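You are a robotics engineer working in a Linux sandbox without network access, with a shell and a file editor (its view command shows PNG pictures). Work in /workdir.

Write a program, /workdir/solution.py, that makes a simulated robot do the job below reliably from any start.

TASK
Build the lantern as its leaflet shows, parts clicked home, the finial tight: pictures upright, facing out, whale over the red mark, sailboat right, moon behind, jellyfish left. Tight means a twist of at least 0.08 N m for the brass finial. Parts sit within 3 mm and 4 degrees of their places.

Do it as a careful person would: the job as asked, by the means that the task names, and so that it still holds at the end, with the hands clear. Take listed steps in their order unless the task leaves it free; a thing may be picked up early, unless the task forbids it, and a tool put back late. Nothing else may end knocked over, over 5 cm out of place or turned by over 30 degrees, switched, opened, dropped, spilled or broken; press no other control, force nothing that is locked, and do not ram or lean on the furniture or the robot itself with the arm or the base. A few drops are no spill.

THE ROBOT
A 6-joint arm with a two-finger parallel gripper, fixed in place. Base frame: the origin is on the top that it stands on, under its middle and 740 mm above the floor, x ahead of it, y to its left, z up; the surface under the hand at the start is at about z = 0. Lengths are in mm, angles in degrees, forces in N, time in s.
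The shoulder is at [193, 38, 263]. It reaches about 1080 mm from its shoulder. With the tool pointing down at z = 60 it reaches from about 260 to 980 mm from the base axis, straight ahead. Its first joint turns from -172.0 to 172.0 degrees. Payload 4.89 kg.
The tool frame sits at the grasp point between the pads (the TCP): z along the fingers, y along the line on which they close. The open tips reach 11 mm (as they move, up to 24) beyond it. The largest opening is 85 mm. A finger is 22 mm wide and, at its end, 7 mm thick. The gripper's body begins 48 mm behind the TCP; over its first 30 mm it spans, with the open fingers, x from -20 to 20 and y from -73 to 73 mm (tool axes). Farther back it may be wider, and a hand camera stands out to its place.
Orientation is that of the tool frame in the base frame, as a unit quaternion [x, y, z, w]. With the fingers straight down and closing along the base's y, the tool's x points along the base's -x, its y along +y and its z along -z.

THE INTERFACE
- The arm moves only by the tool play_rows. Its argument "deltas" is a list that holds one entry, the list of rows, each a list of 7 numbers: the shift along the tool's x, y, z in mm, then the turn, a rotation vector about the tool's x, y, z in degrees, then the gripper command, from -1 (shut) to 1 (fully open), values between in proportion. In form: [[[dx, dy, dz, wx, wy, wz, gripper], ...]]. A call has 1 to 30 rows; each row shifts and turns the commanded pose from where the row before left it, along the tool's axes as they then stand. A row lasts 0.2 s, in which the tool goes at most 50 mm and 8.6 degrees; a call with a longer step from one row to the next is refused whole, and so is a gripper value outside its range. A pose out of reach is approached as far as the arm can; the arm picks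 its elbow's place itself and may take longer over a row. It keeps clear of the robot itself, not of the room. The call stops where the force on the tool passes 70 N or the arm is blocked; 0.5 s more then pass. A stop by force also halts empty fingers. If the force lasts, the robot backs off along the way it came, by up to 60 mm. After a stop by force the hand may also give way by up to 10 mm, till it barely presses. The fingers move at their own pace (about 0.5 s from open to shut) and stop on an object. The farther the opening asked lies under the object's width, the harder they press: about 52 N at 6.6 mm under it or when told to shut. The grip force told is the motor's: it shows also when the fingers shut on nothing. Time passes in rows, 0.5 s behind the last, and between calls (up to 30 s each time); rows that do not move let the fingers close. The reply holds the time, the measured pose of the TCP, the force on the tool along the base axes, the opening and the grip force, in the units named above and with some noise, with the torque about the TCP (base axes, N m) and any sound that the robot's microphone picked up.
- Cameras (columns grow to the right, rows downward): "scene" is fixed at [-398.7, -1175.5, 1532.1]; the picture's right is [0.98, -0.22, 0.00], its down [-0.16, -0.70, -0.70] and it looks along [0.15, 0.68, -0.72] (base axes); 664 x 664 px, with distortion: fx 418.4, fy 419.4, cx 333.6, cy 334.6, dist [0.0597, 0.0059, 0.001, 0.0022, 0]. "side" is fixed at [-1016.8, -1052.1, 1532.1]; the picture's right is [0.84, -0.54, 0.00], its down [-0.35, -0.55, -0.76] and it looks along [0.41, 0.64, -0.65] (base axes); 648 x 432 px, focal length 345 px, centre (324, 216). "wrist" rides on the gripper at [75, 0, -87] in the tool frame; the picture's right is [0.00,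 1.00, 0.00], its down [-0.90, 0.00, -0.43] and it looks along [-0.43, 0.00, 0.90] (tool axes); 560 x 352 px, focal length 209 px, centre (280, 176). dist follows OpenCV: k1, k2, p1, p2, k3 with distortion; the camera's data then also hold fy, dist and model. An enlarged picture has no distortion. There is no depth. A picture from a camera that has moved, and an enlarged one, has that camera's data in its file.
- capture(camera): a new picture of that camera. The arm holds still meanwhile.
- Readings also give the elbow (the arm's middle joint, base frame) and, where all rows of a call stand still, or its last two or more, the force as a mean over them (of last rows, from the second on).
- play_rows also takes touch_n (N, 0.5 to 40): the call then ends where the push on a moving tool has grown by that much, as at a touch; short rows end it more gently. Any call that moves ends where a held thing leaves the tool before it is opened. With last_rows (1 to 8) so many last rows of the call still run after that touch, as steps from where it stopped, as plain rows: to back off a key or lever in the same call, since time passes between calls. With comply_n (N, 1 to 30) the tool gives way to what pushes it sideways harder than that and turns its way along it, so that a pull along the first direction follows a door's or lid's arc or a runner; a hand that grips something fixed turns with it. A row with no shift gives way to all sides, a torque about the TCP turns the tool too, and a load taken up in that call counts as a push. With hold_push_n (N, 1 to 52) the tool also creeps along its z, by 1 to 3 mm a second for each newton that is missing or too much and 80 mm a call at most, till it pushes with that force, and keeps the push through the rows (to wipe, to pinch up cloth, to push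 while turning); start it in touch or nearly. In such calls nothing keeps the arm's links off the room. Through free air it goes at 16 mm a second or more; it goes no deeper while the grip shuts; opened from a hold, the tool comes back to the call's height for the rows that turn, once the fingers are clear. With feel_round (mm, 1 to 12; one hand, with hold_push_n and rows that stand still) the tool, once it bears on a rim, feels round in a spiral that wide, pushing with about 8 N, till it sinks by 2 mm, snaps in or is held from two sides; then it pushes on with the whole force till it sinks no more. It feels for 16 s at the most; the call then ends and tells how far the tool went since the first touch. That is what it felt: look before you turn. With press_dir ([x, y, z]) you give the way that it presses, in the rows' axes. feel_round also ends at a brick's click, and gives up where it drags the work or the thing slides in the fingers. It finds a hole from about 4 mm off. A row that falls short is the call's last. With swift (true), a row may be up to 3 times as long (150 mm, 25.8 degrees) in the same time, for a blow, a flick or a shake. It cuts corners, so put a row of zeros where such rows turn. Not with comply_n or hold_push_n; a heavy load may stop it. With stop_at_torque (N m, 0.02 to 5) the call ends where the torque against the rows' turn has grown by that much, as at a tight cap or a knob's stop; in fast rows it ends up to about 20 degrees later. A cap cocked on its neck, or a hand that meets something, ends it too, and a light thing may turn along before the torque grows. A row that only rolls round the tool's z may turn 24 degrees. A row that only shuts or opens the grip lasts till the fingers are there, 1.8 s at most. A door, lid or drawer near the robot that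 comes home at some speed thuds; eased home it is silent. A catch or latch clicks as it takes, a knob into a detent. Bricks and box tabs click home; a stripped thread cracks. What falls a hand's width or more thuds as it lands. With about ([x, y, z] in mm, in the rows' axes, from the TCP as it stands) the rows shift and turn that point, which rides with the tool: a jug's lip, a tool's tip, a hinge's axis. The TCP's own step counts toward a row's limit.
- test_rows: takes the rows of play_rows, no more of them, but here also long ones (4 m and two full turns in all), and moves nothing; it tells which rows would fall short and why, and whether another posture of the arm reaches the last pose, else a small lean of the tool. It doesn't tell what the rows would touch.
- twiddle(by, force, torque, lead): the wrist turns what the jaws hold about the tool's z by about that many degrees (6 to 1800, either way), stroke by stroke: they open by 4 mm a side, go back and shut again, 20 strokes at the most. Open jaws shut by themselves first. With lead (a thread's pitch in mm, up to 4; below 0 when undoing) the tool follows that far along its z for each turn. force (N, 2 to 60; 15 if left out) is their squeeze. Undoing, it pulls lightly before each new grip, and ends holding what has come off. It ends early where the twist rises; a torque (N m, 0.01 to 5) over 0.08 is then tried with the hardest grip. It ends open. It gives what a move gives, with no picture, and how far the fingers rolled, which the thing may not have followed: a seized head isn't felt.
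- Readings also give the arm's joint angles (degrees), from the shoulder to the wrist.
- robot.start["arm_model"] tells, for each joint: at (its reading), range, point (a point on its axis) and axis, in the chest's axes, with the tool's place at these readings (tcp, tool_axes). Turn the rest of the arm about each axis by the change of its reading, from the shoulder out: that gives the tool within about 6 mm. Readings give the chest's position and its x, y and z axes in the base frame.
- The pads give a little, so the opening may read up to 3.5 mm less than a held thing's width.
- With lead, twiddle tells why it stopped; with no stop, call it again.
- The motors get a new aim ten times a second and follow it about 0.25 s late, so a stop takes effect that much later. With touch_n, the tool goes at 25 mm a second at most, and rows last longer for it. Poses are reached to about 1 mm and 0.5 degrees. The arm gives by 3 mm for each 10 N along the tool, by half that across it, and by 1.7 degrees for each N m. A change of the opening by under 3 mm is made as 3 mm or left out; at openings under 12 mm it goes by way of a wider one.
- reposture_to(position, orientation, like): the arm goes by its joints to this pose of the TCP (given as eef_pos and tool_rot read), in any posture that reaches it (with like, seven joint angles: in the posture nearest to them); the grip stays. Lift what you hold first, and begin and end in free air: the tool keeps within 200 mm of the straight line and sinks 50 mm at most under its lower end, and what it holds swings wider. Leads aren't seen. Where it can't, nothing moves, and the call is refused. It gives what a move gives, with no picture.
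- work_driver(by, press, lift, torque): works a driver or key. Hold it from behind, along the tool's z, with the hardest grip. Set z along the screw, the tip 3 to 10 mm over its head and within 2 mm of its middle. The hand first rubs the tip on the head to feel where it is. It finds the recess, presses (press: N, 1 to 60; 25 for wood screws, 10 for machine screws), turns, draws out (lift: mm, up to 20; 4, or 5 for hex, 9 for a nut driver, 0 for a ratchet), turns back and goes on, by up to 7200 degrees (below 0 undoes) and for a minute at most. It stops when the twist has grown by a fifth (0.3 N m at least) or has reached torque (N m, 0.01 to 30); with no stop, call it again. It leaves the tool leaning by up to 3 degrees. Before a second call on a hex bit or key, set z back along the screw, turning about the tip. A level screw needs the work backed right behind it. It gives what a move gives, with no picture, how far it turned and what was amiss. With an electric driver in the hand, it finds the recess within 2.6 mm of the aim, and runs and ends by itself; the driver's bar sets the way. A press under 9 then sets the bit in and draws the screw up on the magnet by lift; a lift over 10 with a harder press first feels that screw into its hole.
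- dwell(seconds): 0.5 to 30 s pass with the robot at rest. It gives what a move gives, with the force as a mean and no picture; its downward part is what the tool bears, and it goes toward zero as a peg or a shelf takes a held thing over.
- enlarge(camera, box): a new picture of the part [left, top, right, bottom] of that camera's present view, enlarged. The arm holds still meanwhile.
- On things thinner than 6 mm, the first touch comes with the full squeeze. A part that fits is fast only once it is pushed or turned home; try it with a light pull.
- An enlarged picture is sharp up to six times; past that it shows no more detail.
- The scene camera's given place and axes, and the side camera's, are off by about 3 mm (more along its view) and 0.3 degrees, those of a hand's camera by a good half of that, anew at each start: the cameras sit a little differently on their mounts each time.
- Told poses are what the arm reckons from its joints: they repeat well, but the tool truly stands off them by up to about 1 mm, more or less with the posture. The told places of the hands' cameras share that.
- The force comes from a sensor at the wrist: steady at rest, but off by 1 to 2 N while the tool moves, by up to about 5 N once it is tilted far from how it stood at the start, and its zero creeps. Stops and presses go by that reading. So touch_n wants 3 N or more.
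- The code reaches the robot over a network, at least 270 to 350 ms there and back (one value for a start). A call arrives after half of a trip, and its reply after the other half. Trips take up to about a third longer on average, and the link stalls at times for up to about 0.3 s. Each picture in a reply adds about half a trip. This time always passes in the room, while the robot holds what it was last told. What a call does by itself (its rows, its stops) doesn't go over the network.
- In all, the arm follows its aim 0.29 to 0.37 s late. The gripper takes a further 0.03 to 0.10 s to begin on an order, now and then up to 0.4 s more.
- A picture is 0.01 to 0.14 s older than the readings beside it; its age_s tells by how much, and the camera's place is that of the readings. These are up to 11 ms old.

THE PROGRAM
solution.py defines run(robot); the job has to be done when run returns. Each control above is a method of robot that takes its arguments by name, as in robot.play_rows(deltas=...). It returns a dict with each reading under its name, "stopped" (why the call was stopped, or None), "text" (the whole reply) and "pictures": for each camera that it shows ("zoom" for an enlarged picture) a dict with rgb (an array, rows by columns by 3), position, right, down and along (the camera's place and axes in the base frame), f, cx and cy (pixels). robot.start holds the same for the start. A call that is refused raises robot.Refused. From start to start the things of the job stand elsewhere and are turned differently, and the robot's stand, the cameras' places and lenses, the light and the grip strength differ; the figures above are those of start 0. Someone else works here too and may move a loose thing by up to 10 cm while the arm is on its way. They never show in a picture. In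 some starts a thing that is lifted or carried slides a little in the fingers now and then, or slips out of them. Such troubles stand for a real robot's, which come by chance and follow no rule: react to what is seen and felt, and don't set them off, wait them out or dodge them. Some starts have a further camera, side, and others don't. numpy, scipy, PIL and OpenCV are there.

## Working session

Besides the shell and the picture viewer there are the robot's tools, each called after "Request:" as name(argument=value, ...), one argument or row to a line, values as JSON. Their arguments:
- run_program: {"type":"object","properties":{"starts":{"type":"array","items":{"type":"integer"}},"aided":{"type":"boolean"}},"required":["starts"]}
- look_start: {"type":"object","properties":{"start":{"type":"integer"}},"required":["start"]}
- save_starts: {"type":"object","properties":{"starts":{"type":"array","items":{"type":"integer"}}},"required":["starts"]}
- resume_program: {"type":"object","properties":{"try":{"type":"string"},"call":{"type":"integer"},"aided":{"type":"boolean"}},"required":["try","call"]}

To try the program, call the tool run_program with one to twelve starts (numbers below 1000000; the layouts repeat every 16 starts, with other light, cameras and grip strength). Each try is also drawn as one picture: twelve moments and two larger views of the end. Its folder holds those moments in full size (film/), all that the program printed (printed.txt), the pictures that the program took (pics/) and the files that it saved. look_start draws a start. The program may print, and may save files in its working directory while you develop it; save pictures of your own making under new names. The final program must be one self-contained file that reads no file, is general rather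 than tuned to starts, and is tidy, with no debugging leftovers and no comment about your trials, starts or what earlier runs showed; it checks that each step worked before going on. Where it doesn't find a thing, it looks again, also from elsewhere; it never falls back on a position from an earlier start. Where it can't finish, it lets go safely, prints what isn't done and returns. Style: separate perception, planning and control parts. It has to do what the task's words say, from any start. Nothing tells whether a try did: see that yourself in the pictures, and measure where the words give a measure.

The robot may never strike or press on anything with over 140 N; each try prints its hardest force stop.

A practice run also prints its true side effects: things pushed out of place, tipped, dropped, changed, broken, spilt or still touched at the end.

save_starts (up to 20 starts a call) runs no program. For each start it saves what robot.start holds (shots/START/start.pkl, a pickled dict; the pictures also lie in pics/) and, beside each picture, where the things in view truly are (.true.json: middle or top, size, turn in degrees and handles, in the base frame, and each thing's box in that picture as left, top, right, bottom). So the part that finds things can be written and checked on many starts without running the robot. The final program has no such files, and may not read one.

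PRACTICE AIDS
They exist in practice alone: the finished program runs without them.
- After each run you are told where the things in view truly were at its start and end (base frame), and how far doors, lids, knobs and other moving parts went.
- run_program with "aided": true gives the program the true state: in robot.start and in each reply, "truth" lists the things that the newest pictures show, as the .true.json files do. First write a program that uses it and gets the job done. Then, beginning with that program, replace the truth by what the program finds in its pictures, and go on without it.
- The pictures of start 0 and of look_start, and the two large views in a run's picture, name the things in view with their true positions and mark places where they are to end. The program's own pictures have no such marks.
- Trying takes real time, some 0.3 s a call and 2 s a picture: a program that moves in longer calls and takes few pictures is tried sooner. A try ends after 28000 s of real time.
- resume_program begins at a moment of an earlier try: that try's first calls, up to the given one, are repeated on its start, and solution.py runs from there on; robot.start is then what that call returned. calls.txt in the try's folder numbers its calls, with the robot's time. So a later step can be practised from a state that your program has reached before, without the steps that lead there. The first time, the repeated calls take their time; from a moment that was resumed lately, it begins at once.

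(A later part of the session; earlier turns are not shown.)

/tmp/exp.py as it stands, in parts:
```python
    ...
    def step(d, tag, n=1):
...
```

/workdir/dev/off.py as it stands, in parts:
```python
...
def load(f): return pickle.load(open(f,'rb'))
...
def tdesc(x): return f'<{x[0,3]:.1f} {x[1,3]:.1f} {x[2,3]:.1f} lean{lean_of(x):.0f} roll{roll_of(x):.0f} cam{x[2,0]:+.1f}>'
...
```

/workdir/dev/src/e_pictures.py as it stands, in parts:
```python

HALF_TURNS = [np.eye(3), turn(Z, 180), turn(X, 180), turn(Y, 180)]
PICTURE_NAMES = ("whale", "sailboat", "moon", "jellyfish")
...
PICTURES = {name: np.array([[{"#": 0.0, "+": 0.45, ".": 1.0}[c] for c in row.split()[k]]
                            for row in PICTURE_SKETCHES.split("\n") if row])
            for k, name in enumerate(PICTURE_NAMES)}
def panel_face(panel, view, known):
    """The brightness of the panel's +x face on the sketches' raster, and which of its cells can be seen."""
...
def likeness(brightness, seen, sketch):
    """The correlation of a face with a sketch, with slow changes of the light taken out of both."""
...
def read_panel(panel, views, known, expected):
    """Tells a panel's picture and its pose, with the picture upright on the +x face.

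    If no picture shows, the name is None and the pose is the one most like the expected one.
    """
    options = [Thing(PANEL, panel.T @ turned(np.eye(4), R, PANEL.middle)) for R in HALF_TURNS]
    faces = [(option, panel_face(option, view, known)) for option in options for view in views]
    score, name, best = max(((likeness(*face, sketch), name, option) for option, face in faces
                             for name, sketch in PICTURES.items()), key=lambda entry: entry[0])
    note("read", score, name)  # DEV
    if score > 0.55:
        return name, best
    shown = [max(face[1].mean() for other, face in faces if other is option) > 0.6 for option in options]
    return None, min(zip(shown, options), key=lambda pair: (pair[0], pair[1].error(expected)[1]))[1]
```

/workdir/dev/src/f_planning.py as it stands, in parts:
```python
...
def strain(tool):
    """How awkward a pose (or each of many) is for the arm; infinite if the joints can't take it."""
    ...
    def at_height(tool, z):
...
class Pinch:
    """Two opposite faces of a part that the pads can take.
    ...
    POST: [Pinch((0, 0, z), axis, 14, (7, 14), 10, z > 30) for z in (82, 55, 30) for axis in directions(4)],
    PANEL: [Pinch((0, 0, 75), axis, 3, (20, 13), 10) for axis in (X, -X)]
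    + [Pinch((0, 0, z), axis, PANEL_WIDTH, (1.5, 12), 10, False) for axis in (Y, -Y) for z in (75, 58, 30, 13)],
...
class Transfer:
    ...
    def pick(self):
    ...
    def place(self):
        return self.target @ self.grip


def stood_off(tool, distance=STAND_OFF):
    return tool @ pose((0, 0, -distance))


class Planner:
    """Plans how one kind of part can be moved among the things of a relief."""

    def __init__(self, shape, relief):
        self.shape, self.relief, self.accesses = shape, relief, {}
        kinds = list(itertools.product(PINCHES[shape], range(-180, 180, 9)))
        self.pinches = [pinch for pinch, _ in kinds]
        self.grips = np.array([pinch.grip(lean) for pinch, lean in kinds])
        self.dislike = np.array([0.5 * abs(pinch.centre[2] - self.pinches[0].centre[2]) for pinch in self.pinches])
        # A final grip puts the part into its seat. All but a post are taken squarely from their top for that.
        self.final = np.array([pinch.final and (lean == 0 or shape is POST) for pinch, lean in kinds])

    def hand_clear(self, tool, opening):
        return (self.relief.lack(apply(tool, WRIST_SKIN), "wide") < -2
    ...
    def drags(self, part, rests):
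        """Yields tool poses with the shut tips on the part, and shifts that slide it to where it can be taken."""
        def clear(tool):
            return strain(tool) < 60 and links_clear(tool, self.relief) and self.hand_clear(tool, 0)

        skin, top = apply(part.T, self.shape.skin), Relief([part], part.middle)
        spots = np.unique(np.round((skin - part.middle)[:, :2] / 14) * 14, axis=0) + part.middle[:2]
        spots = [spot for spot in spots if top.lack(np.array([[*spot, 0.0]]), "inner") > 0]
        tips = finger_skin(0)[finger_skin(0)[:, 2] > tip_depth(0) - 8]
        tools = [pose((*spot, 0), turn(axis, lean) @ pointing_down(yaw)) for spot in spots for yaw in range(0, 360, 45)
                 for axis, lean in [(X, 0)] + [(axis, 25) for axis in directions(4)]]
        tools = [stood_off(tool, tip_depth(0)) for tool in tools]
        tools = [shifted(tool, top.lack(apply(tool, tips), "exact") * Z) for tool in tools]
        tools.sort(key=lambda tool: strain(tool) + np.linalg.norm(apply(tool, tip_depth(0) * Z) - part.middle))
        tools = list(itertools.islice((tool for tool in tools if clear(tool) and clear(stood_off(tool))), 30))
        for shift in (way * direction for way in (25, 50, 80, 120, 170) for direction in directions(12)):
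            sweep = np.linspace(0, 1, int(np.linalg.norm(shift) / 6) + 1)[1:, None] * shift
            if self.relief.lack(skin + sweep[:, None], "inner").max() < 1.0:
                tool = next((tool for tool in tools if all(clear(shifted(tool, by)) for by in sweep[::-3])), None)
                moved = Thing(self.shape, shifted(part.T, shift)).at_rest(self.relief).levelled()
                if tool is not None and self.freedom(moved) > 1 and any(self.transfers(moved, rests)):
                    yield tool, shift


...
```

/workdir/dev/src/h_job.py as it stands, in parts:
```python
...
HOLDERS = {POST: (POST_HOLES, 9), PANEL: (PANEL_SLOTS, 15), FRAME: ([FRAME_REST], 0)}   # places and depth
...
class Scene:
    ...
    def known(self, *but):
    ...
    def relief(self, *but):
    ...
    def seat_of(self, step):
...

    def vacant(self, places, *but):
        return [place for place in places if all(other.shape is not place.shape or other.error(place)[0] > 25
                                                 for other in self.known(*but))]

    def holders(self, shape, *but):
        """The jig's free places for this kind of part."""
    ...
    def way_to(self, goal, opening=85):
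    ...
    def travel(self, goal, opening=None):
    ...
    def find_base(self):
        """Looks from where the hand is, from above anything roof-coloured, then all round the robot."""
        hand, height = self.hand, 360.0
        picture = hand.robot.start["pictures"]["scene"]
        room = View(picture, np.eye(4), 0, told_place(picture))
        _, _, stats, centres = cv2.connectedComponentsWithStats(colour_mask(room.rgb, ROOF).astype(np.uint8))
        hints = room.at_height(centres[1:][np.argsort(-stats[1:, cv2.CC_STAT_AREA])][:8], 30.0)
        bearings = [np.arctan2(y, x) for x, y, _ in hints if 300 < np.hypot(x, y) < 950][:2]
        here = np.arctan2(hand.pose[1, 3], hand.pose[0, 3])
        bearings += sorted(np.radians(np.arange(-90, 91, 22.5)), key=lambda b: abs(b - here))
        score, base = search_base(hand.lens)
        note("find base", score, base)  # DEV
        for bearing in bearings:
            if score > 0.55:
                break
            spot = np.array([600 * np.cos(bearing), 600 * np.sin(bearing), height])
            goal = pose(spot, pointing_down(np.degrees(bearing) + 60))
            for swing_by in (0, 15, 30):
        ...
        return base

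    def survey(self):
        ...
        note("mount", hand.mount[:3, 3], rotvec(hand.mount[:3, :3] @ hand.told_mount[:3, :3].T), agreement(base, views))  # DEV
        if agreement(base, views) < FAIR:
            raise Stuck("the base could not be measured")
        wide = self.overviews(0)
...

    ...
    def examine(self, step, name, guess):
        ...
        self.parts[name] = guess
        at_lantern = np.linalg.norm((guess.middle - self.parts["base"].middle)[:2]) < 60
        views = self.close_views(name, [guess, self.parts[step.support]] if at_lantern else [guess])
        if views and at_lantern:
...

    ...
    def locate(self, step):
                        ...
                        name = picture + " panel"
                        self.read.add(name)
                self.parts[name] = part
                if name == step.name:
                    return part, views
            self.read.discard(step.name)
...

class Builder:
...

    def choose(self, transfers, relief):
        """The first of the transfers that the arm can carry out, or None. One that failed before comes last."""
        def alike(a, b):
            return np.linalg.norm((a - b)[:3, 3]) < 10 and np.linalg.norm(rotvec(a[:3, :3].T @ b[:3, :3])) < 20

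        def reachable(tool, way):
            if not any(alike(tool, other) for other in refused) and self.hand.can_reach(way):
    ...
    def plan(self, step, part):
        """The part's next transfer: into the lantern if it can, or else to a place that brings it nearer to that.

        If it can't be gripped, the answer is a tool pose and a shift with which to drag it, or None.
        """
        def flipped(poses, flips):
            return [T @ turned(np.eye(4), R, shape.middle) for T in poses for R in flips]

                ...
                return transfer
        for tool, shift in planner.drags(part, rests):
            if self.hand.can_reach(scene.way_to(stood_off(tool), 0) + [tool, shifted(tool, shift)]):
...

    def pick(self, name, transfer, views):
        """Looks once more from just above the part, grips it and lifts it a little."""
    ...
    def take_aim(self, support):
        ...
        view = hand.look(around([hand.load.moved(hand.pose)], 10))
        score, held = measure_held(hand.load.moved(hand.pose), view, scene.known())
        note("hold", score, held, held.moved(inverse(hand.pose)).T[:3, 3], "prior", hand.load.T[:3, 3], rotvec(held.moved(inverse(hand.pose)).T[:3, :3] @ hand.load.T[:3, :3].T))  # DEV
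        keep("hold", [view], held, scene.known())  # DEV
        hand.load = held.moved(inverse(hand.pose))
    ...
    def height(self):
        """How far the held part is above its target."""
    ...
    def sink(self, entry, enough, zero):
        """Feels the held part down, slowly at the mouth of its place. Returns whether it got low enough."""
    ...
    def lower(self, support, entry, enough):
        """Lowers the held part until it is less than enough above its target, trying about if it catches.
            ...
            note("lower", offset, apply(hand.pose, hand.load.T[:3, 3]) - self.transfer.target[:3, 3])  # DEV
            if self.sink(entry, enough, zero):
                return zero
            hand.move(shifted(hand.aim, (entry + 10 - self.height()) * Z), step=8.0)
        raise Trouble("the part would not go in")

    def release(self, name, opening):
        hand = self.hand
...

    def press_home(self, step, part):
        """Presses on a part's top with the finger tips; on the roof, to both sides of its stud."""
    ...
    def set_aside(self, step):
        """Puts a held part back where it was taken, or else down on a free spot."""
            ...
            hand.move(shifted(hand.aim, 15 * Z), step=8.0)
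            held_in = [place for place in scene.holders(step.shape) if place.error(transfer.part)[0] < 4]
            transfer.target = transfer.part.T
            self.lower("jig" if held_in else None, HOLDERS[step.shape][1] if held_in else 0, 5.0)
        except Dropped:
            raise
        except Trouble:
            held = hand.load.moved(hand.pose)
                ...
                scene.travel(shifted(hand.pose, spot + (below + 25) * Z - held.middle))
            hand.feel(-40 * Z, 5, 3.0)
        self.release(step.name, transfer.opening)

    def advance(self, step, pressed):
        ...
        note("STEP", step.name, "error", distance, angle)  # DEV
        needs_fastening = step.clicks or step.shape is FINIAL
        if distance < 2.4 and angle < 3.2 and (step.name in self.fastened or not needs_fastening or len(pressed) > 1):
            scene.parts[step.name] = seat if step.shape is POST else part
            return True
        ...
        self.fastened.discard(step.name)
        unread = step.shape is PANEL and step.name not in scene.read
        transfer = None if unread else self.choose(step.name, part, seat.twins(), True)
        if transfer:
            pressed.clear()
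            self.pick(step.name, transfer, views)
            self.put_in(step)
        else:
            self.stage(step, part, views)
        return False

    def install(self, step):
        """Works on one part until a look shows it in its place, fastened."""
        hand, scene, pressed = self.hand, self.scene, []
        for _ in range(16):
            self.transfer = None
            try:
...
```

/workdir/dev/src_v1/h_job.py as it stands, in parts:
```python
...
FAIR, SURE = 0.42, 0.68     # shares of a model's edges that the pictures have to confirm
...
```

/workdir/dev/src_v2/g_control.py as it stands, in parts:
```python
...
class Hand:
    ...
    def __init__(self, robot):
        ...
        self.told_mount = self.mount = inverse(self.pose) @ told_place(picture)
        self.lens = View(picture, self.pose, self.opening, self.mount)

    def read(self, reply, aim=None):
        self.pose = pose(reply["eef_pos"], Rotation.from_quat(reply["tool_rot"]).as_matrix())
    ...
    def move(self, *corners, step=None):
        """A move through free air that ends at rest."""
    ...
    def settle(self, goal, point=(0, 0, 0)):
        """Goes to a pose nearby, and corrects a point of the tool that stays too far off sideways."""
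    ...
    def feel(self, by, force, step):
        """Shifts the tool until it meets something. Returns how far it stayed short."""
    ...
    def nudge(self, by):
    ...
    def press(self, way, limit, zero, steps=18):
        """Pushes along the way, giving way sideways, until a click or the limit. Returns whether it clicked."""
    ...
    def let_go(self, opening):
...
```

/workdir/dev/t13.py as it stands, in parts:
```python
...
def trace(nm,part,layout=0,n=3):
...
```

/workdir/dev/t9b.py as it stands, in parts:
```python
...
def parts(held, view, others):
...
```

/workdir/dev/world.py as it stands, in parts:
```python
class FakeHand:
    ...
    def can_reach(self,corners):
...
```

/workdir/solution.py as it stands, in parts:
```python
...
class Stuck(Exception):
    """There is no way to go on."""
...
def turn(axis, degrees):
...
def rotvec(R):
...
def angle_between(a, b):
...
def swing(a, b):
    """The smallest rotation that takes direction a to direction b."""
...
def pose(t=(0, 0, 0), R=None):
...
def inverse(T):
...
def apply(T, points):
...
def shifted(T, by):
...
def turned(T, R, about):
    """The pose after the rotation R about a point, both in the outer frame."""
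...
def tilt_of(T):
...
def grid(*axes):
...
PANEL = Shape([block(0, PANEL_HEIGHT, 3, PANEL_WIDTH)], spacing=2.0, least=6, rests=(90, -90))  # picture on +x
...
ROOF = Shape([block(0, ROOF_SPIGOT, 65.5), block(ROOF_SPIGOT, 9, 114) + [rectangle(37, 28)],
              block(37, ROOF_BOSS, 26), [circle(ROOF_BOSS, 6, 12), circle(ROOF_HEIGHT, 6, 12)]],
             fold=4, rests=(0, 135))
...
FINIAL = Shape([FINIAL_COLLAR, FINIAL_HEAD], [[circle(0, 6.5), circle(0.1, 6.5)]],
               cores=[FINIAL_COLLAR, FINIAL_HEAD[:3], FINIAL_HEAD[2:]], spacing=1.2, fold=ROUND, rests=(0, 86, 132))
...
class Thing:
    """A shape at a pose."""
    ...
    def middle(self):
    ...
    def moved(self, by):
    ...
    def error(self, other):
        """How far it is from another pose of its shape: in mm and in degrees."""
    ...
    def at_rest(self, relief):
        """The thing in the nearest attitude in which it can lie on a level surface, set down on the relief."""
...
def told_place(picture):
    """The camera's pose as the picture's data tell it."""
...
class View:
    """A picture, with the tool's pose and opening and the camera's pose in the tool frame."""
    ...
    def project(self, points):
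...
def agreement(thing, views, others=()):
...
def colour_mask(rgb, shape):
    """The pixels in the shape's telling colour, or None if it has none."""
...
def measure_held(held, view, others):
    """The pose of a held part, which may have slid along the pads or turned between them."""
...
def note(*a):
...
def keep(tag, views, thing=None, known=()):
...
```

```bash
cd /workdir/dev; cat world.py t10.py t13.py off.py x_reach.py; ls /workdir/runs | tail -40; ls /workdir
```

```text
class FakeHand:
    aim=pose((235,-490,300),pointing_down(0)); opening=85; load=None
    def can_reach(self,corners):
        for t in corners:
            c,axis,link=wrist_of(t[:3,3],t[:3,2]); d=np.linalg.norm(c-100*link-WRIST_OFFSET*axis-COLUMN)
            if angle_between(axis,Y)>109 or d<150 or d>800: return False
        return True
def world(name,layout):
    jig,P=nominal(); scene=Scene(FakeHand()); scene.parts=dict(jig=jig,**P)
    tr=layout_truth(layout)
    for nm,key,sh in (('roof','lantern roof',ROOF),('finial','brass finial',FINIAL),('LED puck','led puck',PUCK)):
        if key in tr: t=tr[key]; scene.parts[nm]=Thing(sh,upright(np.array(t['centre'])-sh.middle,t['yaw']))
    for step in STEPS:
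        if step.name==name: break
        scene.parts[step.name]=scene.seat_of(step); scene.built.append(step.name)
    scene.parts.pop(name,None); scene.read.add(name)
    return scene,step
def simulate(scene,step,part):
    b=Builder.__new__(Builder); b.scene=scene; b.hand=scene.hand; b.failed=[]; chain=''
    for _ in range(6):
        scene.parts[step.name]=part; seat=scene.seat_of(step)
        what=b.plan(step,part)
        if what is None: return chain+'X'
        if isinstance(what,tuple): part=Thing(part.shape,shifted(part.T,what[1])).at_rest(scene.relief(step.name)); chain+='d'; continue
        part=Thing(part.shape,what.target)
        if np.linalg.norm((part.middle-seat.middle)[:2])<3:
            part=Thing(part.shape,shifted(part.T,seat.middle-part.middle))
            if part.error(seat)[1]<5: return chain+'F'
            chain+='R'
        elif part.shape is PANEL and part.middle[2]>80: part=Thing(PANEL,shifted(part.T,(71-part.middle[2])*Z)); chain+='B'
        else: chain+='H' if tilt_of(part.T)<5 else 'l'
    return chain+'X'
# offline coverage of the planner for parts lying about
exec(open('/workdir/dev/off.py').read())
import collections
exec(open('/workdir/dev/world.py').read())
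name=sys.argv[1]; N=int(sys.argv[2]); rng=np.random.default_rng(int(sys.argv[3]) if len(sys.argv)>3 else 0)
C=collections.Counter(); im=np.full((800,500,3),255,np.uint8); worst=0
for n in range(N):
    nm=name if name not in('post','panel') else rng.choice([s.name for s in STEPS if name in s.name])
    scene,step=world(nm,int(rng.integers(16)))
    relief=scene.relief(nm)
    while True:
        tilt=rng.choice(step.shape.rests); spot=np.array([rng.uniform(80,400),rng.uniform(-800,-200),0])
        R=turn(Z,rng.uniform(0,360))@turn(Y,tilt)
        T=pose(spot-(R@step.shape.middle),R); sk=apply(T,step.shape.skin); up=relief.lack(sk,'exact'); T=shifted(T,up*Z); part=Thing(step.shape,T)
        low=apply(T,step.shape.skin)[:,2].min()
        if low<9.5 and abs(-relief.lack(part.middle[None]*(1,1,0),'inner')+low)<1: break
    t0=time.time(); chain=simulate(scene,step,part); dt=time.time()-t0; worst=max(worst,dt)
    C[tilt,chain]+=1
    if chain.endswith('X'): print(nm,desc(part),chain,flush=True)
for k in sorted(C): print(k,C[k])
print('worst time',worst)
__name__='x'
exec(open('/workdir/dev/off.py').read())
exec(open('/workdir/dev/world.py').read())
def lying(shape,c,yaw,tilt):
    R=turn(Z,yaw)@turn(Y,tilt); return Thing(shape,pose(np.array(c)-R@shape.middle,R))
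def trace(nm,part,layout=0,n=3):
    scene,step=world(nm,layout)
    b=Builder.__new__(Builder); b.scene=scene; b.hand=scene.hand; b.failed=[]
    orig=scene.hand.can_reach
    def cr(c):
        ok=orig(c)
        if not ok: print('      refused',[tdesc(t) for t in c if not orig([t])][:2])
        return ok
    scene.hand.can_reach=cr
    for _ in range(n):
        scene.parts[nm]=part; w=b.plan(step,part)
        if w is None: print('  none'); break
        if isinstance(w,tuple): print('  drag',tdesc(w[0]),w[1].round()); part=Thing(part.shape,shifted(part.T,w[1])).at_rest(scene.relief(nm)); continue
        part=Thing(part.shape,w.target); print('  ->',desc(part),tdesc(w.pick),tdesc(w.place),int(w.effort))
        if part.middle[2]>50: break
trace('moon panel',lying(PANEL,[196.1,-602.06,10.5],-20.28,90),n=2)
trace('whale panel',lying(PANEL,[217.96,-620.9,10.5],-8.55,-90),n=2)
trace('post 4',lying(POST,[119.26,-239.74,7],-113.74,90),n=2)
import glob,pickle,sys,time
src=''.join(open(f).read() for f in sorted(glob.glob('/workdir/dev/src/[a-z]_*.py')))
exec(compile(src,'SRC','exec'))
open('/tmp/SRC.py','w').write(src)
def load(f): return pickle.load(open(f,'rb'))
def oldview(f,mount=np.eye(4),opening=85):
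    p=load(f); T=pose(p['eef'],Rotation.from_quat(p['rot']).as_matrix()); v=View(p,T,opening,mount@inverse(T)@told_place(p)); v.truth=p.get('truth'); return v
def draw(view,things,others=(),sc=2,gamma=.8,crop=None):
    im=cv2.resize((255*(view.rgb[...,::-1]/255.)**gamma).astype(np.uint8),None,fx=sc,fy=sc,interpolation=cv2.INTER_CUBIC)
    for th in things:
        pts,_,off,w=match_edges(th,view,.5,[o for o in others if o is not th])
        for q,o,ww in zip(view.project(pts),off,w):
            ok=ww>0 and abs(o)<max(1,.45*view.scale(th.middle))
            cv2.circle(im,(int(q[0]*sc*8-4),int(q[1]*sc*8-4)),8,(0,255,0) if ok else (0,0,255),-1,cv2.LINE_AA,3)
    if crop:
        u,v=view.project(things[0].middle)*sc; u=int(np.clip(u-crop/2,0,im.shape[1]-crop)); v=int(np.clip(v-crop/2,0,im.shape[0]-crop)); im=im[v:v+crop,u:u+crop]
    return im
def sheet(ims,cols,out='/tmp/m.png'):
    h=max(i.shape[0] for i in ims); w=max(i.shape[1] for i in ims); M=np.zeros(((len(ims)+cols-1)//cols*h,cols*w,3),np.uint8)
    for k,i in enumerate(ims): M[k//cols*h:k//cols*h+i.shape[0],k%cols*w:k%cols*w+i.shape[1]]=i
    cv2.imwrite(out,M)
def desc(th): return f'{np.round(th.middle,2)} yaw {yaw_of(th.T):.2f} tilt {tilt_of(th.T):.2f}'
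def note(*a): pass
def kload(f):
    d=load(f); vs=[]
    for v in d['views']:
        T=v['told']; vs.append(View(dict(rgb=cv2.imdecode(v['png'],1),f=v['f'],cx=v['c'][0],cy=v['c'][1],position=T[:3,3],right=T[:3,0],down=T[:3,1],along=T[:3,2]),v['tool'],v['opening'],d['mount'] if d.get('new') else d['mount']@inverse(v['tool'])@T))
    mk=lambda x: x and Thing(globals()[x[0]],x[1])
    return vs,mk(d['thing']),[mk(k) for k in d['known']],d['truth']
def nominal():
    T=upright([235,-490,9]); P={'base':Thing(BASE,T),'top frame':Thing(FRAME,T@pose(FRAME_REST))}
    for k,h in enumerate(POST_HOLES): P[f'post {k+1}']=Thing(POST,T@pose(h))
    for n,h in zip(('whale','jellyfish','moon','sailboat'),PANEL_SLOTS): P[n+' panel']=Thing(PANEL,T@upright(h,180))
    return Thing(JIG,T),P
def tdesc(x): return f'<{x[0,3]:.1f} {x[1,3]:.1f} {x[2,3]:.1f} lean{lean_of(x):.0f} roll{roll_of(x):.0f} cam{x[2,0]:+.1f}>'
import json
def layout_truth(s):
    out={}
    for f in sorted(glob.glob(f'/workdir/shots/{s%16}/pics/*.true.json')):
        for t in json.load(open(f))['things']: out.setdefault(t['name'],t)
    return out
def run(robot):
    hand = Hand(robot); scene = Scene(hand)
    base = scene.find_base()
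    scene.parts = {"jig": Thing(JIG, base.T), "base": base}
    scene.travel(pose((235, -490, 300), pointing_down(0)))
    rng = np.random.default_rng(1); out = []; empty = Relief([], base.middle); empty.wide[:] = -500
    while len(out) < 1300:
        p = rng.uniform((40, -900, 30), (400, -150, 200)); lean = rng.uniform(0, 75); az = rng.uniform(0, 360)
        R = turn(turn(Z, az) @ Y, lean) @ pointing_down(az + 180 * rng.integers(2))
        tool = pose(p, R)
        if abs(roll_of(tool)) > 172: continue
        up = shifted(tool, (300 - p[2]) * Z)
        legs = [line(a, b, 50.0) for a, b in zip([hand.aim, up], [up, tool])]
        stride = next(n for n in itertools.count(1) if sum(-(-len(leg) // n) for leg in legs) <= 30)
        rows = hand.rows([t for leg in legs for t in leg[::-stride][::-1]])
        try: text = robot.test_rows(deltas=[rows])["text"]
        except robot.Refused as e: text = "REFUSED " + str(e)
        out.append((tool, len(legs[0][::-stride]), len(rows), text, arm_allows(tool, empty)))
    _pickle.dump((out, robot.start["arm_model"]), open("reach.pkl", "wb"))
002_start0
003_start0
004_start0
005_start0
006_start0
007_start1
007_start11
007_start2
007_start3
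007_start4
007_start6
008_start1
009_start1
010_start0
010_start2
010_start4
011_start0
011_start2
012_start0
013_start2
014_start0
014_start1
014_start11
014_start12
014_start14
014_start3
014_start4
014_start5
014_start7
014_start9
015_start0
dev
pics
runs
shots
solution.py
start0
```

```bash
cd /workdir/runs; for d in 014_*; do echo "== $d"; tail -n 6 $d/printed.txt; done; grep -v '^      \.' 014_start0/log.txt | head -150
```

```text
== 014_start0
The post 1 left the fingers; looking for it.
Stopped: the post 1 could not be put in its place.
Not done: post 1, post 2, post 3, post 4, whale panel, sailboat panel, moon panel, jellyfish panel, top frame, roof, finial
== 014_start1
The whale panel left the fingers; looking for it.
The lantern is built.
== 014_start11
The lantern is built.
== 014_start12
The lantern is built.
== 014_start14
The lantern is built.
== 014_start3
Stopped: the finial could not be put in its place.
Not done: finial
== 014_start4
The lantern is built.
== 014_start5
Stopped: the LED puck could not be put in its place.
Not done: LED puck, post 1, post 2, post 3, post 4, whale panel, sailboat panel, moon panel, jellyfish panel, top frame, roof, finial
== 014_start7
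The lantern is built.
== 014_start9
The sailboat panel left the fingers; looking for it.
Stopped: there is no way to get hold of the sailboat panel.
Not done: sailboat panel, moon panel, jellyfish panel, top frame, roof, finial
find base 0.89 [235.8 -488.9 18.0 y-0.0 t0.0]
   truth lantern base [235.0, -490.0, 18.0] -90.00 0 # 1
mount (77.26 -0.15 -89.57) (0.04 -0.37 -0.09) 0.90
survey roof 0.80 [147.3 -742.3 41.7 y60.7 t0.3]
survey finial 0.52 [79.4 -515.6 4.9 y-138.2 t114.6]
survey LED puck 0.72 [178.4 -594.6 20.2 y-11.8 t1.7]
examine LED puck 0.78 [178.2 -594.0 20.4 y39.9 t0.0] guess [178.4 -594.6 20.2 y-11.8 t1.7]
   truth led puck [178.0, -594.0, 21.0] -34.00 0 # 3
STEP LED puck error 118.69 0.00
pick LED puck 0.74 [178.2 -594.0 20.5 y0.0 t0.0] tool <178.2 -594.0 41.9 lean0 roll-47> 60
   truth led puck [178.0, -594.0, 21.0] -34.00 0 # 4
hold 0.83 [235.1 -490.0 52.0 y0.0 t0.1] (0.28 0.04 33.11) prior (0.28 0.00 33.14) (-0.01 -0.02 -0.00)
   truth led puck [235.0, -490.0, 52.0] -34.00 0 # 5
support base 0.87 [235.5 -490.2 18.0 y0.1 t0.0] by (0.22 0.05 0.01)
lower (0, 0) (0.19 0.34 13.46)
sink 0.76 stopped in row 19: t
put LED puck -0.44 1
support base 0.82 [235.3 -490.2 18.0 y0.0 t0.0] by (-0.17 -0.01 0.01)
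examine LED puck 0.73 [235.2 -489.9 28.4 y0.0 t0.0] guess [235.3 -490.1 28.1 y-0.0 t0.3]
   truth led puck [235.0, -490.0, 28.0] -34.00 0 # 6
STEP LED puck error 0.32 0.00
examine post 1 0.83 [353.3 -711.5 62.9 y0.1 t0.0] guess [354.0 -711.9 63.0 y0.1 t0.0]
   truth grooved post [353.0, -712.0, 63.0] -90.00 0 # 7
STEP post 1 error 273.54 0.04
pick post 1 0.84 [353.3 -711.8 63.0 y-0.1 t0.1] tool <353.3 -711.5 106.0 lean0 roll-78> 32
   truth grooved post [353.0, -712.0, 63.0] -90.00 0 # 8
TROUBLE post 1 <<run_path>.Thing object at 0x7f8f68343b90>
DROPPED post 1 [277.0 -455.0 132.1 y0.1 t0.0]
   truth grooved post [281.0, -407.0, 27.0] 90.00 105 # 9
search post 1 0.80 [281.1 -407.5 27.5 y90.1 t105.2] 0.80 [281.1 -407.5 27.5 y90.1 t105.2] 0.80 [281.1 -407.5 27.5 y90.1 t105.2]
examine post 1 0.80 [281.4 -407.1 27.0 y86.8 t104.9] guess [281.1 -407.5 27.5 y90.1 t105.2]
   truth grooved post [281.0, -407.0, 27.0] 90.00 105 # 10
STEP post 1 error 60.35 104.93
stage post 1 [215.8 -610.2 16.0 y90.0 t90.0] tool <215.8 -639.7 36.2 lean18 roll2>
pick post 1 0.68 [281.4 -407.2 27.0 y86.8 t104.9] tool <280.3 -430.5 54.0 lean5 roll7> 32
   truth grooved post [281.0, -407.0, 27.0] 90.00 105 # 11
hold 0.63 [215.5 -610.2 30.3 y90.0 t89.9] (-28.68 0.08 12.50) prior (-28.70 0.00 12.52) (0.05 -0.00 -0.14)
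   truth grooved post [215.0, -610.0, 30.0] 81.00 92 # 12
lower (0, 0) (-0.33 0.09 2.75)
sink 1.68 stopped in row 5: th
examine post 1 0.84 [215.7 -609.8 16.2 y89.9 t90.0] guess [215.6 -609.8 18.0 y90.0 t89.7]
   truth grooved post [216.0, -610.0, 16.0] -118.00 90 # 13
STEP post 1 error 179.96 90.00
stage post 1 [215.8 -610.2 16.0 y90.0 t90.0] tool <215.8 -583.1 34.9 lean6 roll2>
pick post 1 0.82 [215.7 -609.8 16.1 y89.9 t90.0] tool <215.7 -582.8 35.1 lean6 roll2> 32
   truth grooved post [216.0, -610.0, 16.0] -118.00 90 # 14
hold 0.65 [215.8 -610.5 30.7 y89.5 t90.2] (-81.09 -0.15 10.23) prior (-80.96 0.00 10.26) (-0.02 0.01 0.09)
   truth grooved post [216.0, -610.0, 30.0] -177.00 90 # 15
lower (0, 0) (0.16 -0.27 3.44)
sink 3.49 stopped in row 4: th
examine post 1 0.83 [216.1 -610.3 16.2 y90.0 t90.0] guess [216.1 -610.7 19.1 y89.7 t90.5]
   truth grooved post [216.0, -610.0, 16.0] -140.00 90 # 16
STEP post 1 error 180.26 90.00
stage post 1 [215.8 -610.2 16.0 y90.0 t90.0] tool <215.8 -583.1 34.9 lean6 roll2>
pick post 1 0.79 [216.1 -610.5 16.4 y90.0 t90.0] tool <216.1 -583.3 35.1 lean6 roll2> 32
   truth grooved post [216.0, -610.0, 16.0] -140.00 90 # 17
hold 0.60 [215.1 -609.6 30.2 y90.5 t89.8] (-81.10 0.27 10.21) prior (-81.13 0.00 10.15) (0.03 -0.00 -0.15)
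   truth grooved post [215.0, -610.0, 30.0] -7.00 90 # 18
lower (0, 0) (0.23 0.15 2.70)
sink 0.20 stopped in row 5: th
examine post 1 0.83 [215.4 -609.9 16.0 y90.4 t90.0] guess [215.7 -609.8 16.5 y90.6 t89.8]
   truth grooved post [215.0, -610.0, 16.0] -140.00 90 # 19
STEP post 1 error 180.15 90.00
stage post 1 [215.8 -610.2 16.0 y90.0 t90.0] tool <215.8 -583.1 34.9 lean6 roll2>
pick post 1 0.78 [215.5 -609.9 16.0 y90.4 t90.0] tool <215.2 -582.9 35.0 lean6 roll2> 32
   truth grooved post [215.0, -610.0, 16.0] -140.00 90 # 20
hold 0.63 [216.2 -611.1 29.7 y89.6 t90.1] (-81.47 0.01 10.18) prior (-81.32 0.00 10.21) (-0.00 0.01 -0.02)
   truth grooved post [216.0, -611.0, 30.0] -163.00 90 # 21
lower (0, 0) (-0.03 -0.03 3.34)
sink 0.04 stopped in row 6: th
examine post 1 0.86 [215.8 -609.9 16.1 y89.8 t90.0] guess [215.6 -610.1 16.0 y89.6 t90.1]
   truth grooved post [216.0, -610.0, 16.0] -140.00 90 # 22
STEP post 1 error 180.00 90.00
stage post 1 [215.8 -610.2 16.0 y90.0 t90.0] tool <215.8 -583.1 34.9 lean6 roll2>
pick post 1 0.78 [215.8 -610.0 16.2 y89.8 t90.0] tool <215.9 -582.9 35.0 lean6 roll2> 32
   truth grooved post [216.0, -610.0, 16.0] -140.00 90 # 23
hold 0.66 [215.8 -610.8 29.9 y90.1 t90.0] (-81.42 0.05 10.71) prior (-81.35 0.00 10.70) (-0.01 0.01 -0.03)
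   truth grooved post [216.0, -611.0, 30.0] -15.00 90 # 24
lower (0, 0) (0.01 0.00 3.51)
sink 0.11 stopped in row 6: th
examine post 1 0.79 [216.0 -610.3 16.7 y86.4 t90.3] guess [215.9 -610.2 16.1 y90.3 t90.0]
   truth grooved post [216.0, -610.0, 16.0] -140.00 90 # 25
STEP post 1 error 180.13 90.40
stage post 1 [215.8 -610.2 16.0 y90.0 t90.0] tool <215.8 -583.2 35.4 lean6 roll2>
pick post 1 0.78 [216.0 -610.2 16.6 y86.4 t90.3] tool <215.1 -583.2 35.9 lean6 roll1> 32
   truth grooved post [216.0, -610.0, 16.0] -140.00 90 # 26
hold 0.67 [216.9 -610.3 30.0 y90.2 t90.2] (-81.16 0.55 11.10) prior (-81.18 0.00 11.04) (0.06 0.01 -0.30)
   truth grooved post [217.0, -610.0, 30.0] -11.00 90 # 27
lower (0, 0) (0.26 -0.29 4.08)
sink 0.78 stopped in row 7: th
examine post 1 0.85 [215.5 -610.4 16.2 y89.9 t90.0] guess [215.6 -610.4 16.6 y89.7 t90.2]
   truth grooved post [215.0, -610.0, 16.0] -140.00 90 # 28
STEP post 1 error 180.54 90.00
stage post 1 [215.8 -610.2 16.0 y90.0 t90.0] tool <215.8 -583.1 34.9 lean6 roll2>
pick post 1 0.77 [215.6 -610.4 16.0 y89.9 t90.0] tool <215.5 -583.4 35.1 lean6 roll2> 32
   truth grooved post [215.0, -610.0, 16.0] -140.00 90 # 29
hold 0.67 [215.8 -610.3 29.9 y90.1 t89.7] (-81.91 0.34 10.23) prior (-81.91 0.00 10.22) (0.04 -0.01 -0.16)
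   truth grooved post [215.0, -610.0, 30.0] -35.00 90 # 30
lower (0, 0) (0.04 -0.26 2.19)
sink -0.31 stopped in row 7: th
examine post 1 0.86 [215.5 -610.3 16.3 y90.1 t90.0] guess [215.8 -610.3 15.9 y90.3 t89.8]
   truth grooved post [215.0, -610.0, 16.0] -140.00 90 # 31
STEP post 1 error 180.44 90.00
stage post 1 [215.8 -610.2 16.0 y90.0 t90.0] tool <215.8 -583.1 34.9 lean6 roll2>
pick post 1 0.82 [215.5 -610.3 16.6 y90.1 t90.0] tool <215.5 -583.3 35.2 lean6 roll2> 32
   truth grooved post [215.0, -610.0, 16.0] -140.00 90 # 32
hold 0.63 [215.6 -610.0 30.0 y89.9 t90.0] (-81.53 0.48 10.16) prior (-81.64 0.00 10.07) (0.04 -0.00 -0.26)
   truth grooved post [215.0, -610.0, 30.0] -10.00 90 # 33
lower (0, 0) (0.28 -0.24 2.72)
sink 0.12 stopped in row 6: th
examine post 1 0.85 [216.2 -610.6 16.1 y89.7 t90.0] guess [216.5 -610.4 16.2 y89.6 t89.9]
   truth grooved post [216.0, -610.0, 16.0] -140.00 90 # 34
STEP post 1 error 180.55 90.00
stage post 1 [215.8 -610.2 16.0 y90.0 t90.0] tool <215.8 -583.1 34.9 lean6 roll2>
pick post 1 0.80 [216.3 -610.6 15.9 y89.6 t90.0] tool <216.4 -583.6 35.0 lean6 roll2> 32
   truth grooved post [216.0, -610.0, 16.0] -140.00 90 # 35
hold 0.70 [215.6 -611.7 28.9 y89.9 t93.5] (-81.78 0.22 8.46) prior (-80.86 0.00 10.09) (0.01 -3.33 -0.11)
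   truth grooved post [215.0, -610.0, 31.0] -2.00 90 # 36
lower (0, 0) (-0.17 -0.43 2.89)
sink 1.00 stopped in row 5: th
examine post 1 0.85 [215.6 -609.1 16.2 y90.1 t90.0] guess [215.5 -610.8 16.8 y90.3 t90.2]
   truth grooved post [215.0, -609.0, 16.0] -140.00 90 # 37
STEP post 1 error 179.30 90.00
stage post 1 [215.8 -610.2 16.0 y90.0 t90.0] tool <215.8 -583.1 34.9 lean6 roll2>
pick post 1 0.80 [215.6 -609.1 16.5 y90.0 t90.0] tool <215.6 -582.0 35.1 lean6 roll2> 32
   truth grooved post [215.0, -609.0, 16.0] -140.00 90 # 38
hold 0.64 [216.5 -610.1 29.9 y89.7 t90.1] (-81.21 0.33 10.98) prior (-81.27 0.00 10.91) (0.03 -0.00 -0.16)
   truth grooved post [216.0, -610.0, 30.0] -9.00 90 # 39
lower (0, 0) (-0.15 0.11 3.37)
sink 0.37 stopped in row 8: th
examine post 1 0.85 [215.3 -610.2 16.1 y89.9 t90.0] guess [215.8 -610.0 16.3 y89.9 t90.1]
   truth grooved post [215.0, -610.0, 16.0] -140.00 90 # 40
STEP post 1 error 180.49 90.00
stage post 1 [215.8 -610.2 16.0 y90.0 t90.0] tool <215.8 -583.1 34.9 lean6 roll2>
pick post 1 0.77 [215.4 -610.2 15.9 y89.9 t90.0] tool <215.4 -583.2 35.0 lean6 roll2> 32
   truth grooved post [215.0, -610.0, 16.0] -140.00 90 # 41
hold 0.72 [216.4 -610.7 29.3 y90.4 t93.8] (-82.75 0.36 7.75) prior (-82.17 0.00 10.33) (0.04 -4.04 -0.19)
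   truth grooved post [216.0, -610.0, 31.0] -9.00 90 # 42
lower (0, 0) (-0.05 -0.40 3.19)
sink 1.09 stopped in row 6: th
examine post 1 0.84 [215.9 -609.1 16.1 y90.1 t90.0] guess [215.8 -610.6 17.1 y90.2 t90.1]
   truth grooved post [216.0, -609.0, 16.0] -140.00 90 # 43
STEP post 1 error 179.30 90.00
stage post 1 [215.8 -610.2 16.0 y90.0 t90.0] tool <215.8 -583.1 34.9 lean6 roll2>
pick post 1 0.81 [215.8 -609.1 16.3 y90.0 t90.0] tool <215.9 -582.1 35.0 lean6 roll2> 32
   truth grooved post [216.0, -609.0, 16.0] -140.00 90 # 44
hold 0.72 [215.7 -611.3 28.3 y90.0 t93.9] (-82.98 0.41 8.07) prior (-82.25 0.00 10.44) (0.04 -4.21 -0.22)
   truth grooved post [215.0, -610.0, 30.0] -91.00 90 # 45
lower (0, 0) (0.03 0.48 2.97)
sink 1.38 stopped in row 5: th
```

```bash
cd /workdir/dev; cp -r src src_v3mid; python3 - <<'EOF'
import re
p='src/h_job.py'; s=open(p).read()

# ---- plan: Drag objects, no repeats
old=s[s.index("    def choose(self, transfers, relief):"):s.index("        def reachable(tool, way):")]
new='''    def choose(self, transfers, relief):
        """The first of the transfers that the arm can carry out, or None. One that failed before comes last."""
'''
s=s.replace(old,new)
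old=s[s.index('        """The part\'s next transfer: into'):s.index("        def flipped(poses, flips):")]
new='''        """The part's next transfer: into the lantern if it can, or else to a place that brings it nearer to that.

        If it can't be gripped, the answer is a drag, or None.
        """
'''
s=s.replace(old,new)
old=s[s.index("        for tool, shift in planner.drags(part, rests):"):s.index("    def pick(self, name, transfer, views):")]
new='''        for drag in planner.drags(part, rests):
            way = scene.way_to(stood_off(drag.tool), 0) + [drag.tool, shifted(drag.tool, drag.shift)]
            if not any(alike(drag.tool, tool) for tool in self.failed) and self.hand.can_reach(way):
                return drag
        return None

    def drag(self, name, drag):
        """Slides a part along under the shut finger tips."""
        hand, scene = self.hand, self.scene
        self.failed.append(drag.tool)
        scene.travel(stood_off(drag.tool), 0)
        hand.settle(stood_off(drag.tool, 10))
        hand.feel(14 * hand.pose[:3, 2], 4, 1.5)
        hand.nudge(-2 * Z)
        start = hand.pose[:3, 3]
        hand.feel(drag.shift, 18, 5.0)
        part = scene.parts.pop(name).moved(pose((hand.pose[:3, 3] - start) * (1, 1, 0)))
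        scene.parts[name] = part.at_rest(scene.relief())
        hand.move(stood_off(hand.aim), step=15.0)

'''
s=s.replace(old,new)

old=s[s.index("        score, held = measure_held("):s.index('        keep("hold"')]
new='''        downs = [-Z, hand.pose[:3, :3] @ transfer.pick[:3, :3].T @ -Z]
        downs = downs[:1 + (angle_between(*downs) > 10)]
        held = measure_held(hand.load.moved(hand.pose), view, scene.known(), downs)
        note("hold", agreement(held, [view], scene.known()), held, held.moved(inverse(hand.pose)).T[:3, 3], "prior", hand.load.T[:3, 3], rotvec(held.moved(inverse(hand.pose)).T[:3, :3] @ hand.load.T[:3, :3].T))  # DEV
'''
s=s.replace(old,new)

s=s.replace('''            if self.sink(entry, enough, zero):
                return zero
''','''            if self.sink(entry, enough, zero) or self.height() < entry - 30:
                return zero
''')

old=s[s.index("    def release(self, name, opening):"):s.index("    def press_home(self, step, part):")]
new='''    def release(self, name, opening, fall=0.0):
        hand = self.hand
        self.scene.parts[name] = hand.load.moved(shifted(hand.pose, -fall * Z))
        hand.let_go(opening)
        hand.move(stood_off(hand.aim), step=15.0)

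    def put_in(self, step):
        """Sets the held part into the lantern and pushes it home. A panel held by its edges slides the last way."""
        hand, clicks = self.hand, self.hand.clicks
        rise = Thing(step.shape, self.transfer.target).middle[2] - self.scene.seat_of(step).middle[2]
        zero = self.lower(step.support, step.entry - rise, step.entry - 2 if step.shape is FINIAL else 3.5)
        if step.clicks and hand.clicks == clicks:
            hand.press(-Z, 56, zero)
        elif self.height() > 1 and rise < 1 and step.shape is not FINIAL:
            hand.press(-Z, 10, zero, steps=4)
        note("put", step.name, self.height(), hand.clicks - clicks)  # DEV
        if step.clicks and hand.clicks > clicks:
            self.fastened.add(step.name)
        self.release(step.name, self.transfer.release, rise + self.height() if rise > 1 else 0.0)

    def put_by(self, step, opening):
        """Sets the held part into a holder of the jig, or down on a free spot."""
        target = Thing(step.shape, self.transfer.target)
        in_holder = any(holder.error(target)[0] < 4 for holder in self.scene.holders(step.shape))
        self.lower("jig" if in_holder else None, HOLDERS[step.shape][1] if in_holder else 0, 5.0)
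        self.release(step.name, opening)

    def show(self, step):
        """Holds a panel that lay face down up to the scene camera. Returns whether it is the right way up."""
        hand, scene, transfer = self.hand, self.scene, self.transfer
        place = scene.parts["base"].middle + 230 * Z
        target = shifted(transfer.target, place - apply(transfer.target, PANEL.middle))
        facing = swing(target[:3, 0], (hand.room.eye - place) * (1, 1, 0))
        for aside in (0, 20, -20, 40, -40):
            goal = turned(target, turn(Z, aside) @ facing, place) @ inverse(hand.load.T)
            if np.isfinite(strain(goal)) and hand.can_reach(scene.way_to(goal)):
                scene.travel(goal)
                held = hand.load.moved(hand.pose)
                flip = upright_picture(held, hand.look_from_room(held.middle), step.name.split()[0])
                if flip is not None:
                    scene.read.add(step.name)
                    transfer.turn_part(flip)
                    hand.load = Thing(PANEL, hand.load.T @ flip)
                    return tilt_of(transfer.target) < 90
        return True

    def carry(self, step, transfer, views):
        """Carries out a transfer."""
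        scene = self.scene
        note("carry", step.name, Thing(step.shape, transfer.target), "tool", transfer.place)  # DEV
        self.pick(step.name, transfer, views)
        standing = tilt_of(transfer.target) % 150 < 31
        if step.shape is PANEL and step.name not in scene.read and standing and not self.show(step):
            self.set_aside(step)
        elif scene.over_lantern(Thing(step.shape, transfer.target)):
            self.put_in(step)
        else:
            self.put_by(step, transfer.release)

'''
s=s.replace(old,new)

old=s[s.index("            held_in = [place for place in scene.holders(step.shape) if"):s.index("        except Dropped:\n            raise\n")]
new='''            transfer.target = transfer.part.T
            self.put_by(step, transfer.opening)
'''
s=s.replace(old,new)
s=s.replace('''            hand.feel(-40 * Z, 5, 3.0)
        self.release(step.name, transfer.opening)
''','''            hand.feel(-40 * Z, 5, 3.0)
            self.release(step.name, transfer.opening)
''')

old=s[s.index("        unread = step.shape is PANEL and step.name not in scene.read\n"):s.index("    def install(self, step):")]
new='''        pressed.clear()
        plan = self.plan(step, part)
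        if plan is None:
            raise Stuck(f"there is no way to get hold of the {step.name}")
        if isinstance(plan, Drag):
            note("drag", step.name, plan.tool, plan.shift)  # DEV
            self.drag(step.name, plan)
        else:
            self.carry(step, plan, views)
        return False

'''
s=s.replace(old,new)
s=s.replace("        for _ in range(16):\n            self.transfer = None","        for _ in range(24):\n            self.transfer = None")
s=s.replace('''        if agreement(base, views) < FAIR:
            raise Stuck("the base could not be measured")''','''        if agreement(base, views) < SURE:
            raise Stuck("the base could not be measured")''')
s=s.replace('''        at_lantern = np.linalg.norm((guess.middle - self.parts["base"].middle)[:2]) < 60
''','''        at_lantern = self.over_lantern(guess)
''')
s=s.replace('''    def vacant(self, places, *but):''','''    def over_lantern(self, part):
        return np.linalg.norm((part.middle - self.parts["base"].middle)[:2]) < 60

    def vacant(self, places, *but):''')
s=s.replace('''        picture = hand.robot.start["pictures"]["scene"]
        room = View(picture, np.eye(4), 0, told_place(picture))
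        _, _, stats, centres = cv2.connectedComponentsWithStats(colour_mask(room.rgb, ROOF).astype(np.uint8))
        hints = room.at_height(''','''        _, _, stats, centres = cv2.connectedComponentsWithStats(colour_mask(hand.room.rgb, ROOF).astype(np.uint8))
        hints = hand.room.at_height(''')
s=s.replace('''                        self.read.add(name)
                self.parts[name] = part''','''                        self.read.add(name)
                    elif part.error(guess)[1] > 45:
                        self.read.discard(name)
                self.parts[name] = part''')
s=s.replace('''        needs_fastening = step.clicks or step.shape is FINIAL
        if distance < 2.4 and angle < 3.2 and (step.name in self.fastened or not needs_fastening or len(pressed) > 1):''','''        needs_fastening = step.clicks or step.shape is FINIAL
        settled = step.name in self.fastened or not needs_fastening or len(pressed) > 1
        if distance < 2.4 and angle < 3.2 and settled:''')
open(p,'w').write(s)

p='src/f_planning.py'; s=open(p).read()
s=s.replace('''        return self.target @ self.grip


def stood_off(''','''        return self.target @ self.grip

    def turn_part(self, flip):
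        """Takes into account that the part's frame is another one than was thought."""
        self.part, self.target = Thing(self.part.shape, self.part.T @ flip), self.target @ flip
        self.grip = inverse(flip) @ self.grip


class Drag:
    """A way to slide a part: the tool's pose with the shut tips on it, and the shift."""

    def __init__(self, tool, shift):
        self.tool, self.shift = tool, shift


def alike(a, b):
    return np.linalg.norm((a - b)[:3, 3]) < 10 and np.linalg.norm(rotvec(a[:3, :3].T @ b[:3, :3])) < 20


def stood_off(''')
s=s.replace('''"""Yields tool poses with the shut tips on the part, and shifts that slide it to where it can be taken."""''','''"""Yields drags that slide the part to where it can be taken, the shortest first."""''')
s=s.replace("                    yield tool, shift\n","                    yield Drag(tool, shift)\n")
s=s.replace("    PANEL: [Pinch((0, 0, 75), axis, 3, (20, 13), 10) for axis in (X, -X)]","    PANEL: [Pinch((0, 0, z), axis, 3, (20, 13), 10, z > 70) for z in (75, 13) for axis in (X, -X)]")
open(p,'w').write(s)

p='src/g_control.py'; s=open(p).read()
s=s.replace('''        self.lens = View(picture, self.pose, self.opening, self.mount)
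''','''        self.lens = View(picture, self.pose, self.opening, self.mount)
        self.room = self.fixed_view(robot.start["pictures"]["scene"])
''')
s+='''
    def fixed_view(self, picture):
        return View(picture, self.pose, self.opening, inverse(self.pose) @ told_place(picture))

    def look_from_room(self, point):
        """A picture of the scene camera, enlarged around the point."""
        size = self.room.size / 6
        corner = np.clip(self.room.project(point) - size / 2, 0, self.room.size - size)
        reply = self.robot.enlarge(camera="scene", box=[int(round(v)) for v in (*corner, *(corner + size))])
        return self.fixed_view(reply["pictures"]["zoom"])
'''
open(p,'w').write(s)

p='src/e_pictures.py'; s=open(p).read()
s=s.replace("HALF_TURNS = [np.eye(3), turn(Z, 180), turn(X, 180), turn(Y, 180)]","HALF_TURNS = [turned(np.eye(4), R, PANEL.middle) for R in (np.eye(3), turn(Z, 180), turn(X, 180), turn(Y, 180))]")
s=s.replace("options = [Thing(PANEL, panel.T @ turned(np.eye(4), R, PANEL.middle)) for R in HALF_TURNS]","options = [Thing(PANEL, panel.T @ flip) for flip in HALF_TURNS]")
s+='''

def upright_picture(panel, view, name):
    """The half turn that sets a panel's picture upright, told from a far camera whose aim is not exact. None if unclear."""
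    shifts = [pose(shift) for shift in grid([0], np.arange(-15, 16, 3), np.arange(-24, 25, 3))]
    scores = [max(likeness(*panel_face(Thing(PANEL, panel.T @ flip @ shift), view, ()), PICTURES[name])
                  for shift in shifts) for flip in HALF_TURNS[::2]]
    note("far picture", *scores)  # DEV
    keep("far", [view], panel)  # DEV
    return HALF_TURNS[::2][np.argmax(scores)] if max(scores) > 0.5 and np.ptp(scores) > 0.08 else None
'''
open(p,'w').write(s)
p='src/h_job.py'; s=open(p).read()
s=s.replace("            return [T @ turned(np.eye(4), R, shape.middle) for T in poses for R in flips]","            return [T @ flip for T in poses for flip in flips]")
open(p,'w').write(s)
p='world.py'; s=open(p).read()
s=s.replace("if isinstance(what,tuple): part=Thing(part.shape,shifted(part.T,what[1]))","if isinstance(what,Drag): b.failed.append(what.tool); part=Thing(part.shape,shifted(part.T,what.shift))")
open(p,'w').write(s)
p='t13.py'; s=open(p).read()
s=s.replace("if isinstance(w,tuple): print('  drag',tdesc(w[0]),w[1].round()); part=Thing(part.shape,shifted(part.T,w[1]))","if isinstance(w,Drag): print('  drag',tdesc(w.tool),w.shift.round()); b.failed.append(w.tool); part=Thing(part.shape,shifted(part.T,w.shift))")
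s=s[:s.index("trace('moon panel'")]
open(p,'w').write(s)
EOF
python3 build.py dev; python3 -m pyflakes /workdir/solution.py 2>/dev/null | head; sed -n '/def set_aside/,/def withdraw/p' src/h_job.py
```

```text
dev 1988 lines
    def set_aside(self, step):
        """Puts a held part back where it was taken, or else down on a free spot."""
        hand, scene, transfer = self.hand, self.scene, self.transfer
        try:
            hand.move(shifted(hand.aim, 15 * Z), step=8.0)
            transfer.target = transfer.part.T
            self.put_by(step, transfer.opening)
        except Dropped:
            raise
        except Trouble:
            held = hand.load.moved(hand.pose)
            for spot in free_spots(step.shape, scene.relief(), scene.jig, held.middle, 1):
                below = held.middle[2] - apply(held.T, held.shape.corners)[:, 2].min()
                scene.travel(shifted(hand.pose, spot + (below + 25) * Z - held.middle))
            hand.feel(-40 * Z, 5, 3.0)
            self.release(step.name, transfer.opening)

    def advance(self, step, pressed):
        """Looks at a part and does what it needs next. Returns whether it is in its place for good."""
        scene = self.scene
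        part, views = scene.locate(step)
        seat = scene.seat_of(step)
        distance, angle = part.error(seat)
        aside = np.linalg.norm((part.middle - seat.middle)[:2])
        note("STEP", step.name, "error", distance, angle)  # DEV
        needs_fastening = step.clicks or step.shape is FINIAL
        settled = step.name in self.fastened or not needs_fastening or len(pressed) > 1
        if distance < 2.4 and angle < 3.2 and settled:
            scene.parts[step.name] = seat if step.shape is POST else part
            return True
        if needs_fastening and aside < 3 and distance < step.entry - 2 and angle < 7 and len(pressed) < 3:
            pressed.append(distance)
            (self.screw_on if step.shape is FINIAL else self.press_home)(step, part)
            return False
        self.fastened.discard(step.name)
        pressed.clear()
        plan = self.plan(step, part)
        if plan is None:
            raise Stuck(f"there is no way to get hold of the {step.name}")
        if isinstance(plan, Drag):
            note("drag", step.name, plan.tool, plan.shift)  # DEV
            self.drag(step.name, plan)
        else:
            self.carry(step, plan, views)
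        return False

    def install(self, step):
        """Works on one part until a look shows it in its place, fastened."""
        hand, scene, pressed = self.hand, self.scene, []
        for _ in range(24):
            self.transfer = None
            try:
                try:
                    if self.advance(step, pressed):
                        scene.built.append(step.name)
                        return
                except Trouble as trouble:
                    note("TROUBLE", step.name, trouble)  # DEV
                    if self.transfer:
                        self.failed.append(self.transfer.pick)
                    if hand.load is not None:
                        self.set_aside(step)
                    if isinstance(trouble, Dropped):
                        raise
            except Dropped as drop:
                note("DROPPED", step.name, drop.args[0])  # DEV
                print(f"The {step.name} left the fingers; looking for it.")
                scene.read.discard(step.name)
                scene.lost_at[step.name] = drop.args[0].middle
                hand.play(line(hand.aim, shifted(hand.aim, 70 * Z), 20.0))
        raise Stuck(f"the {step.name} could not be put in its place")

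    def withdraw(self):
```

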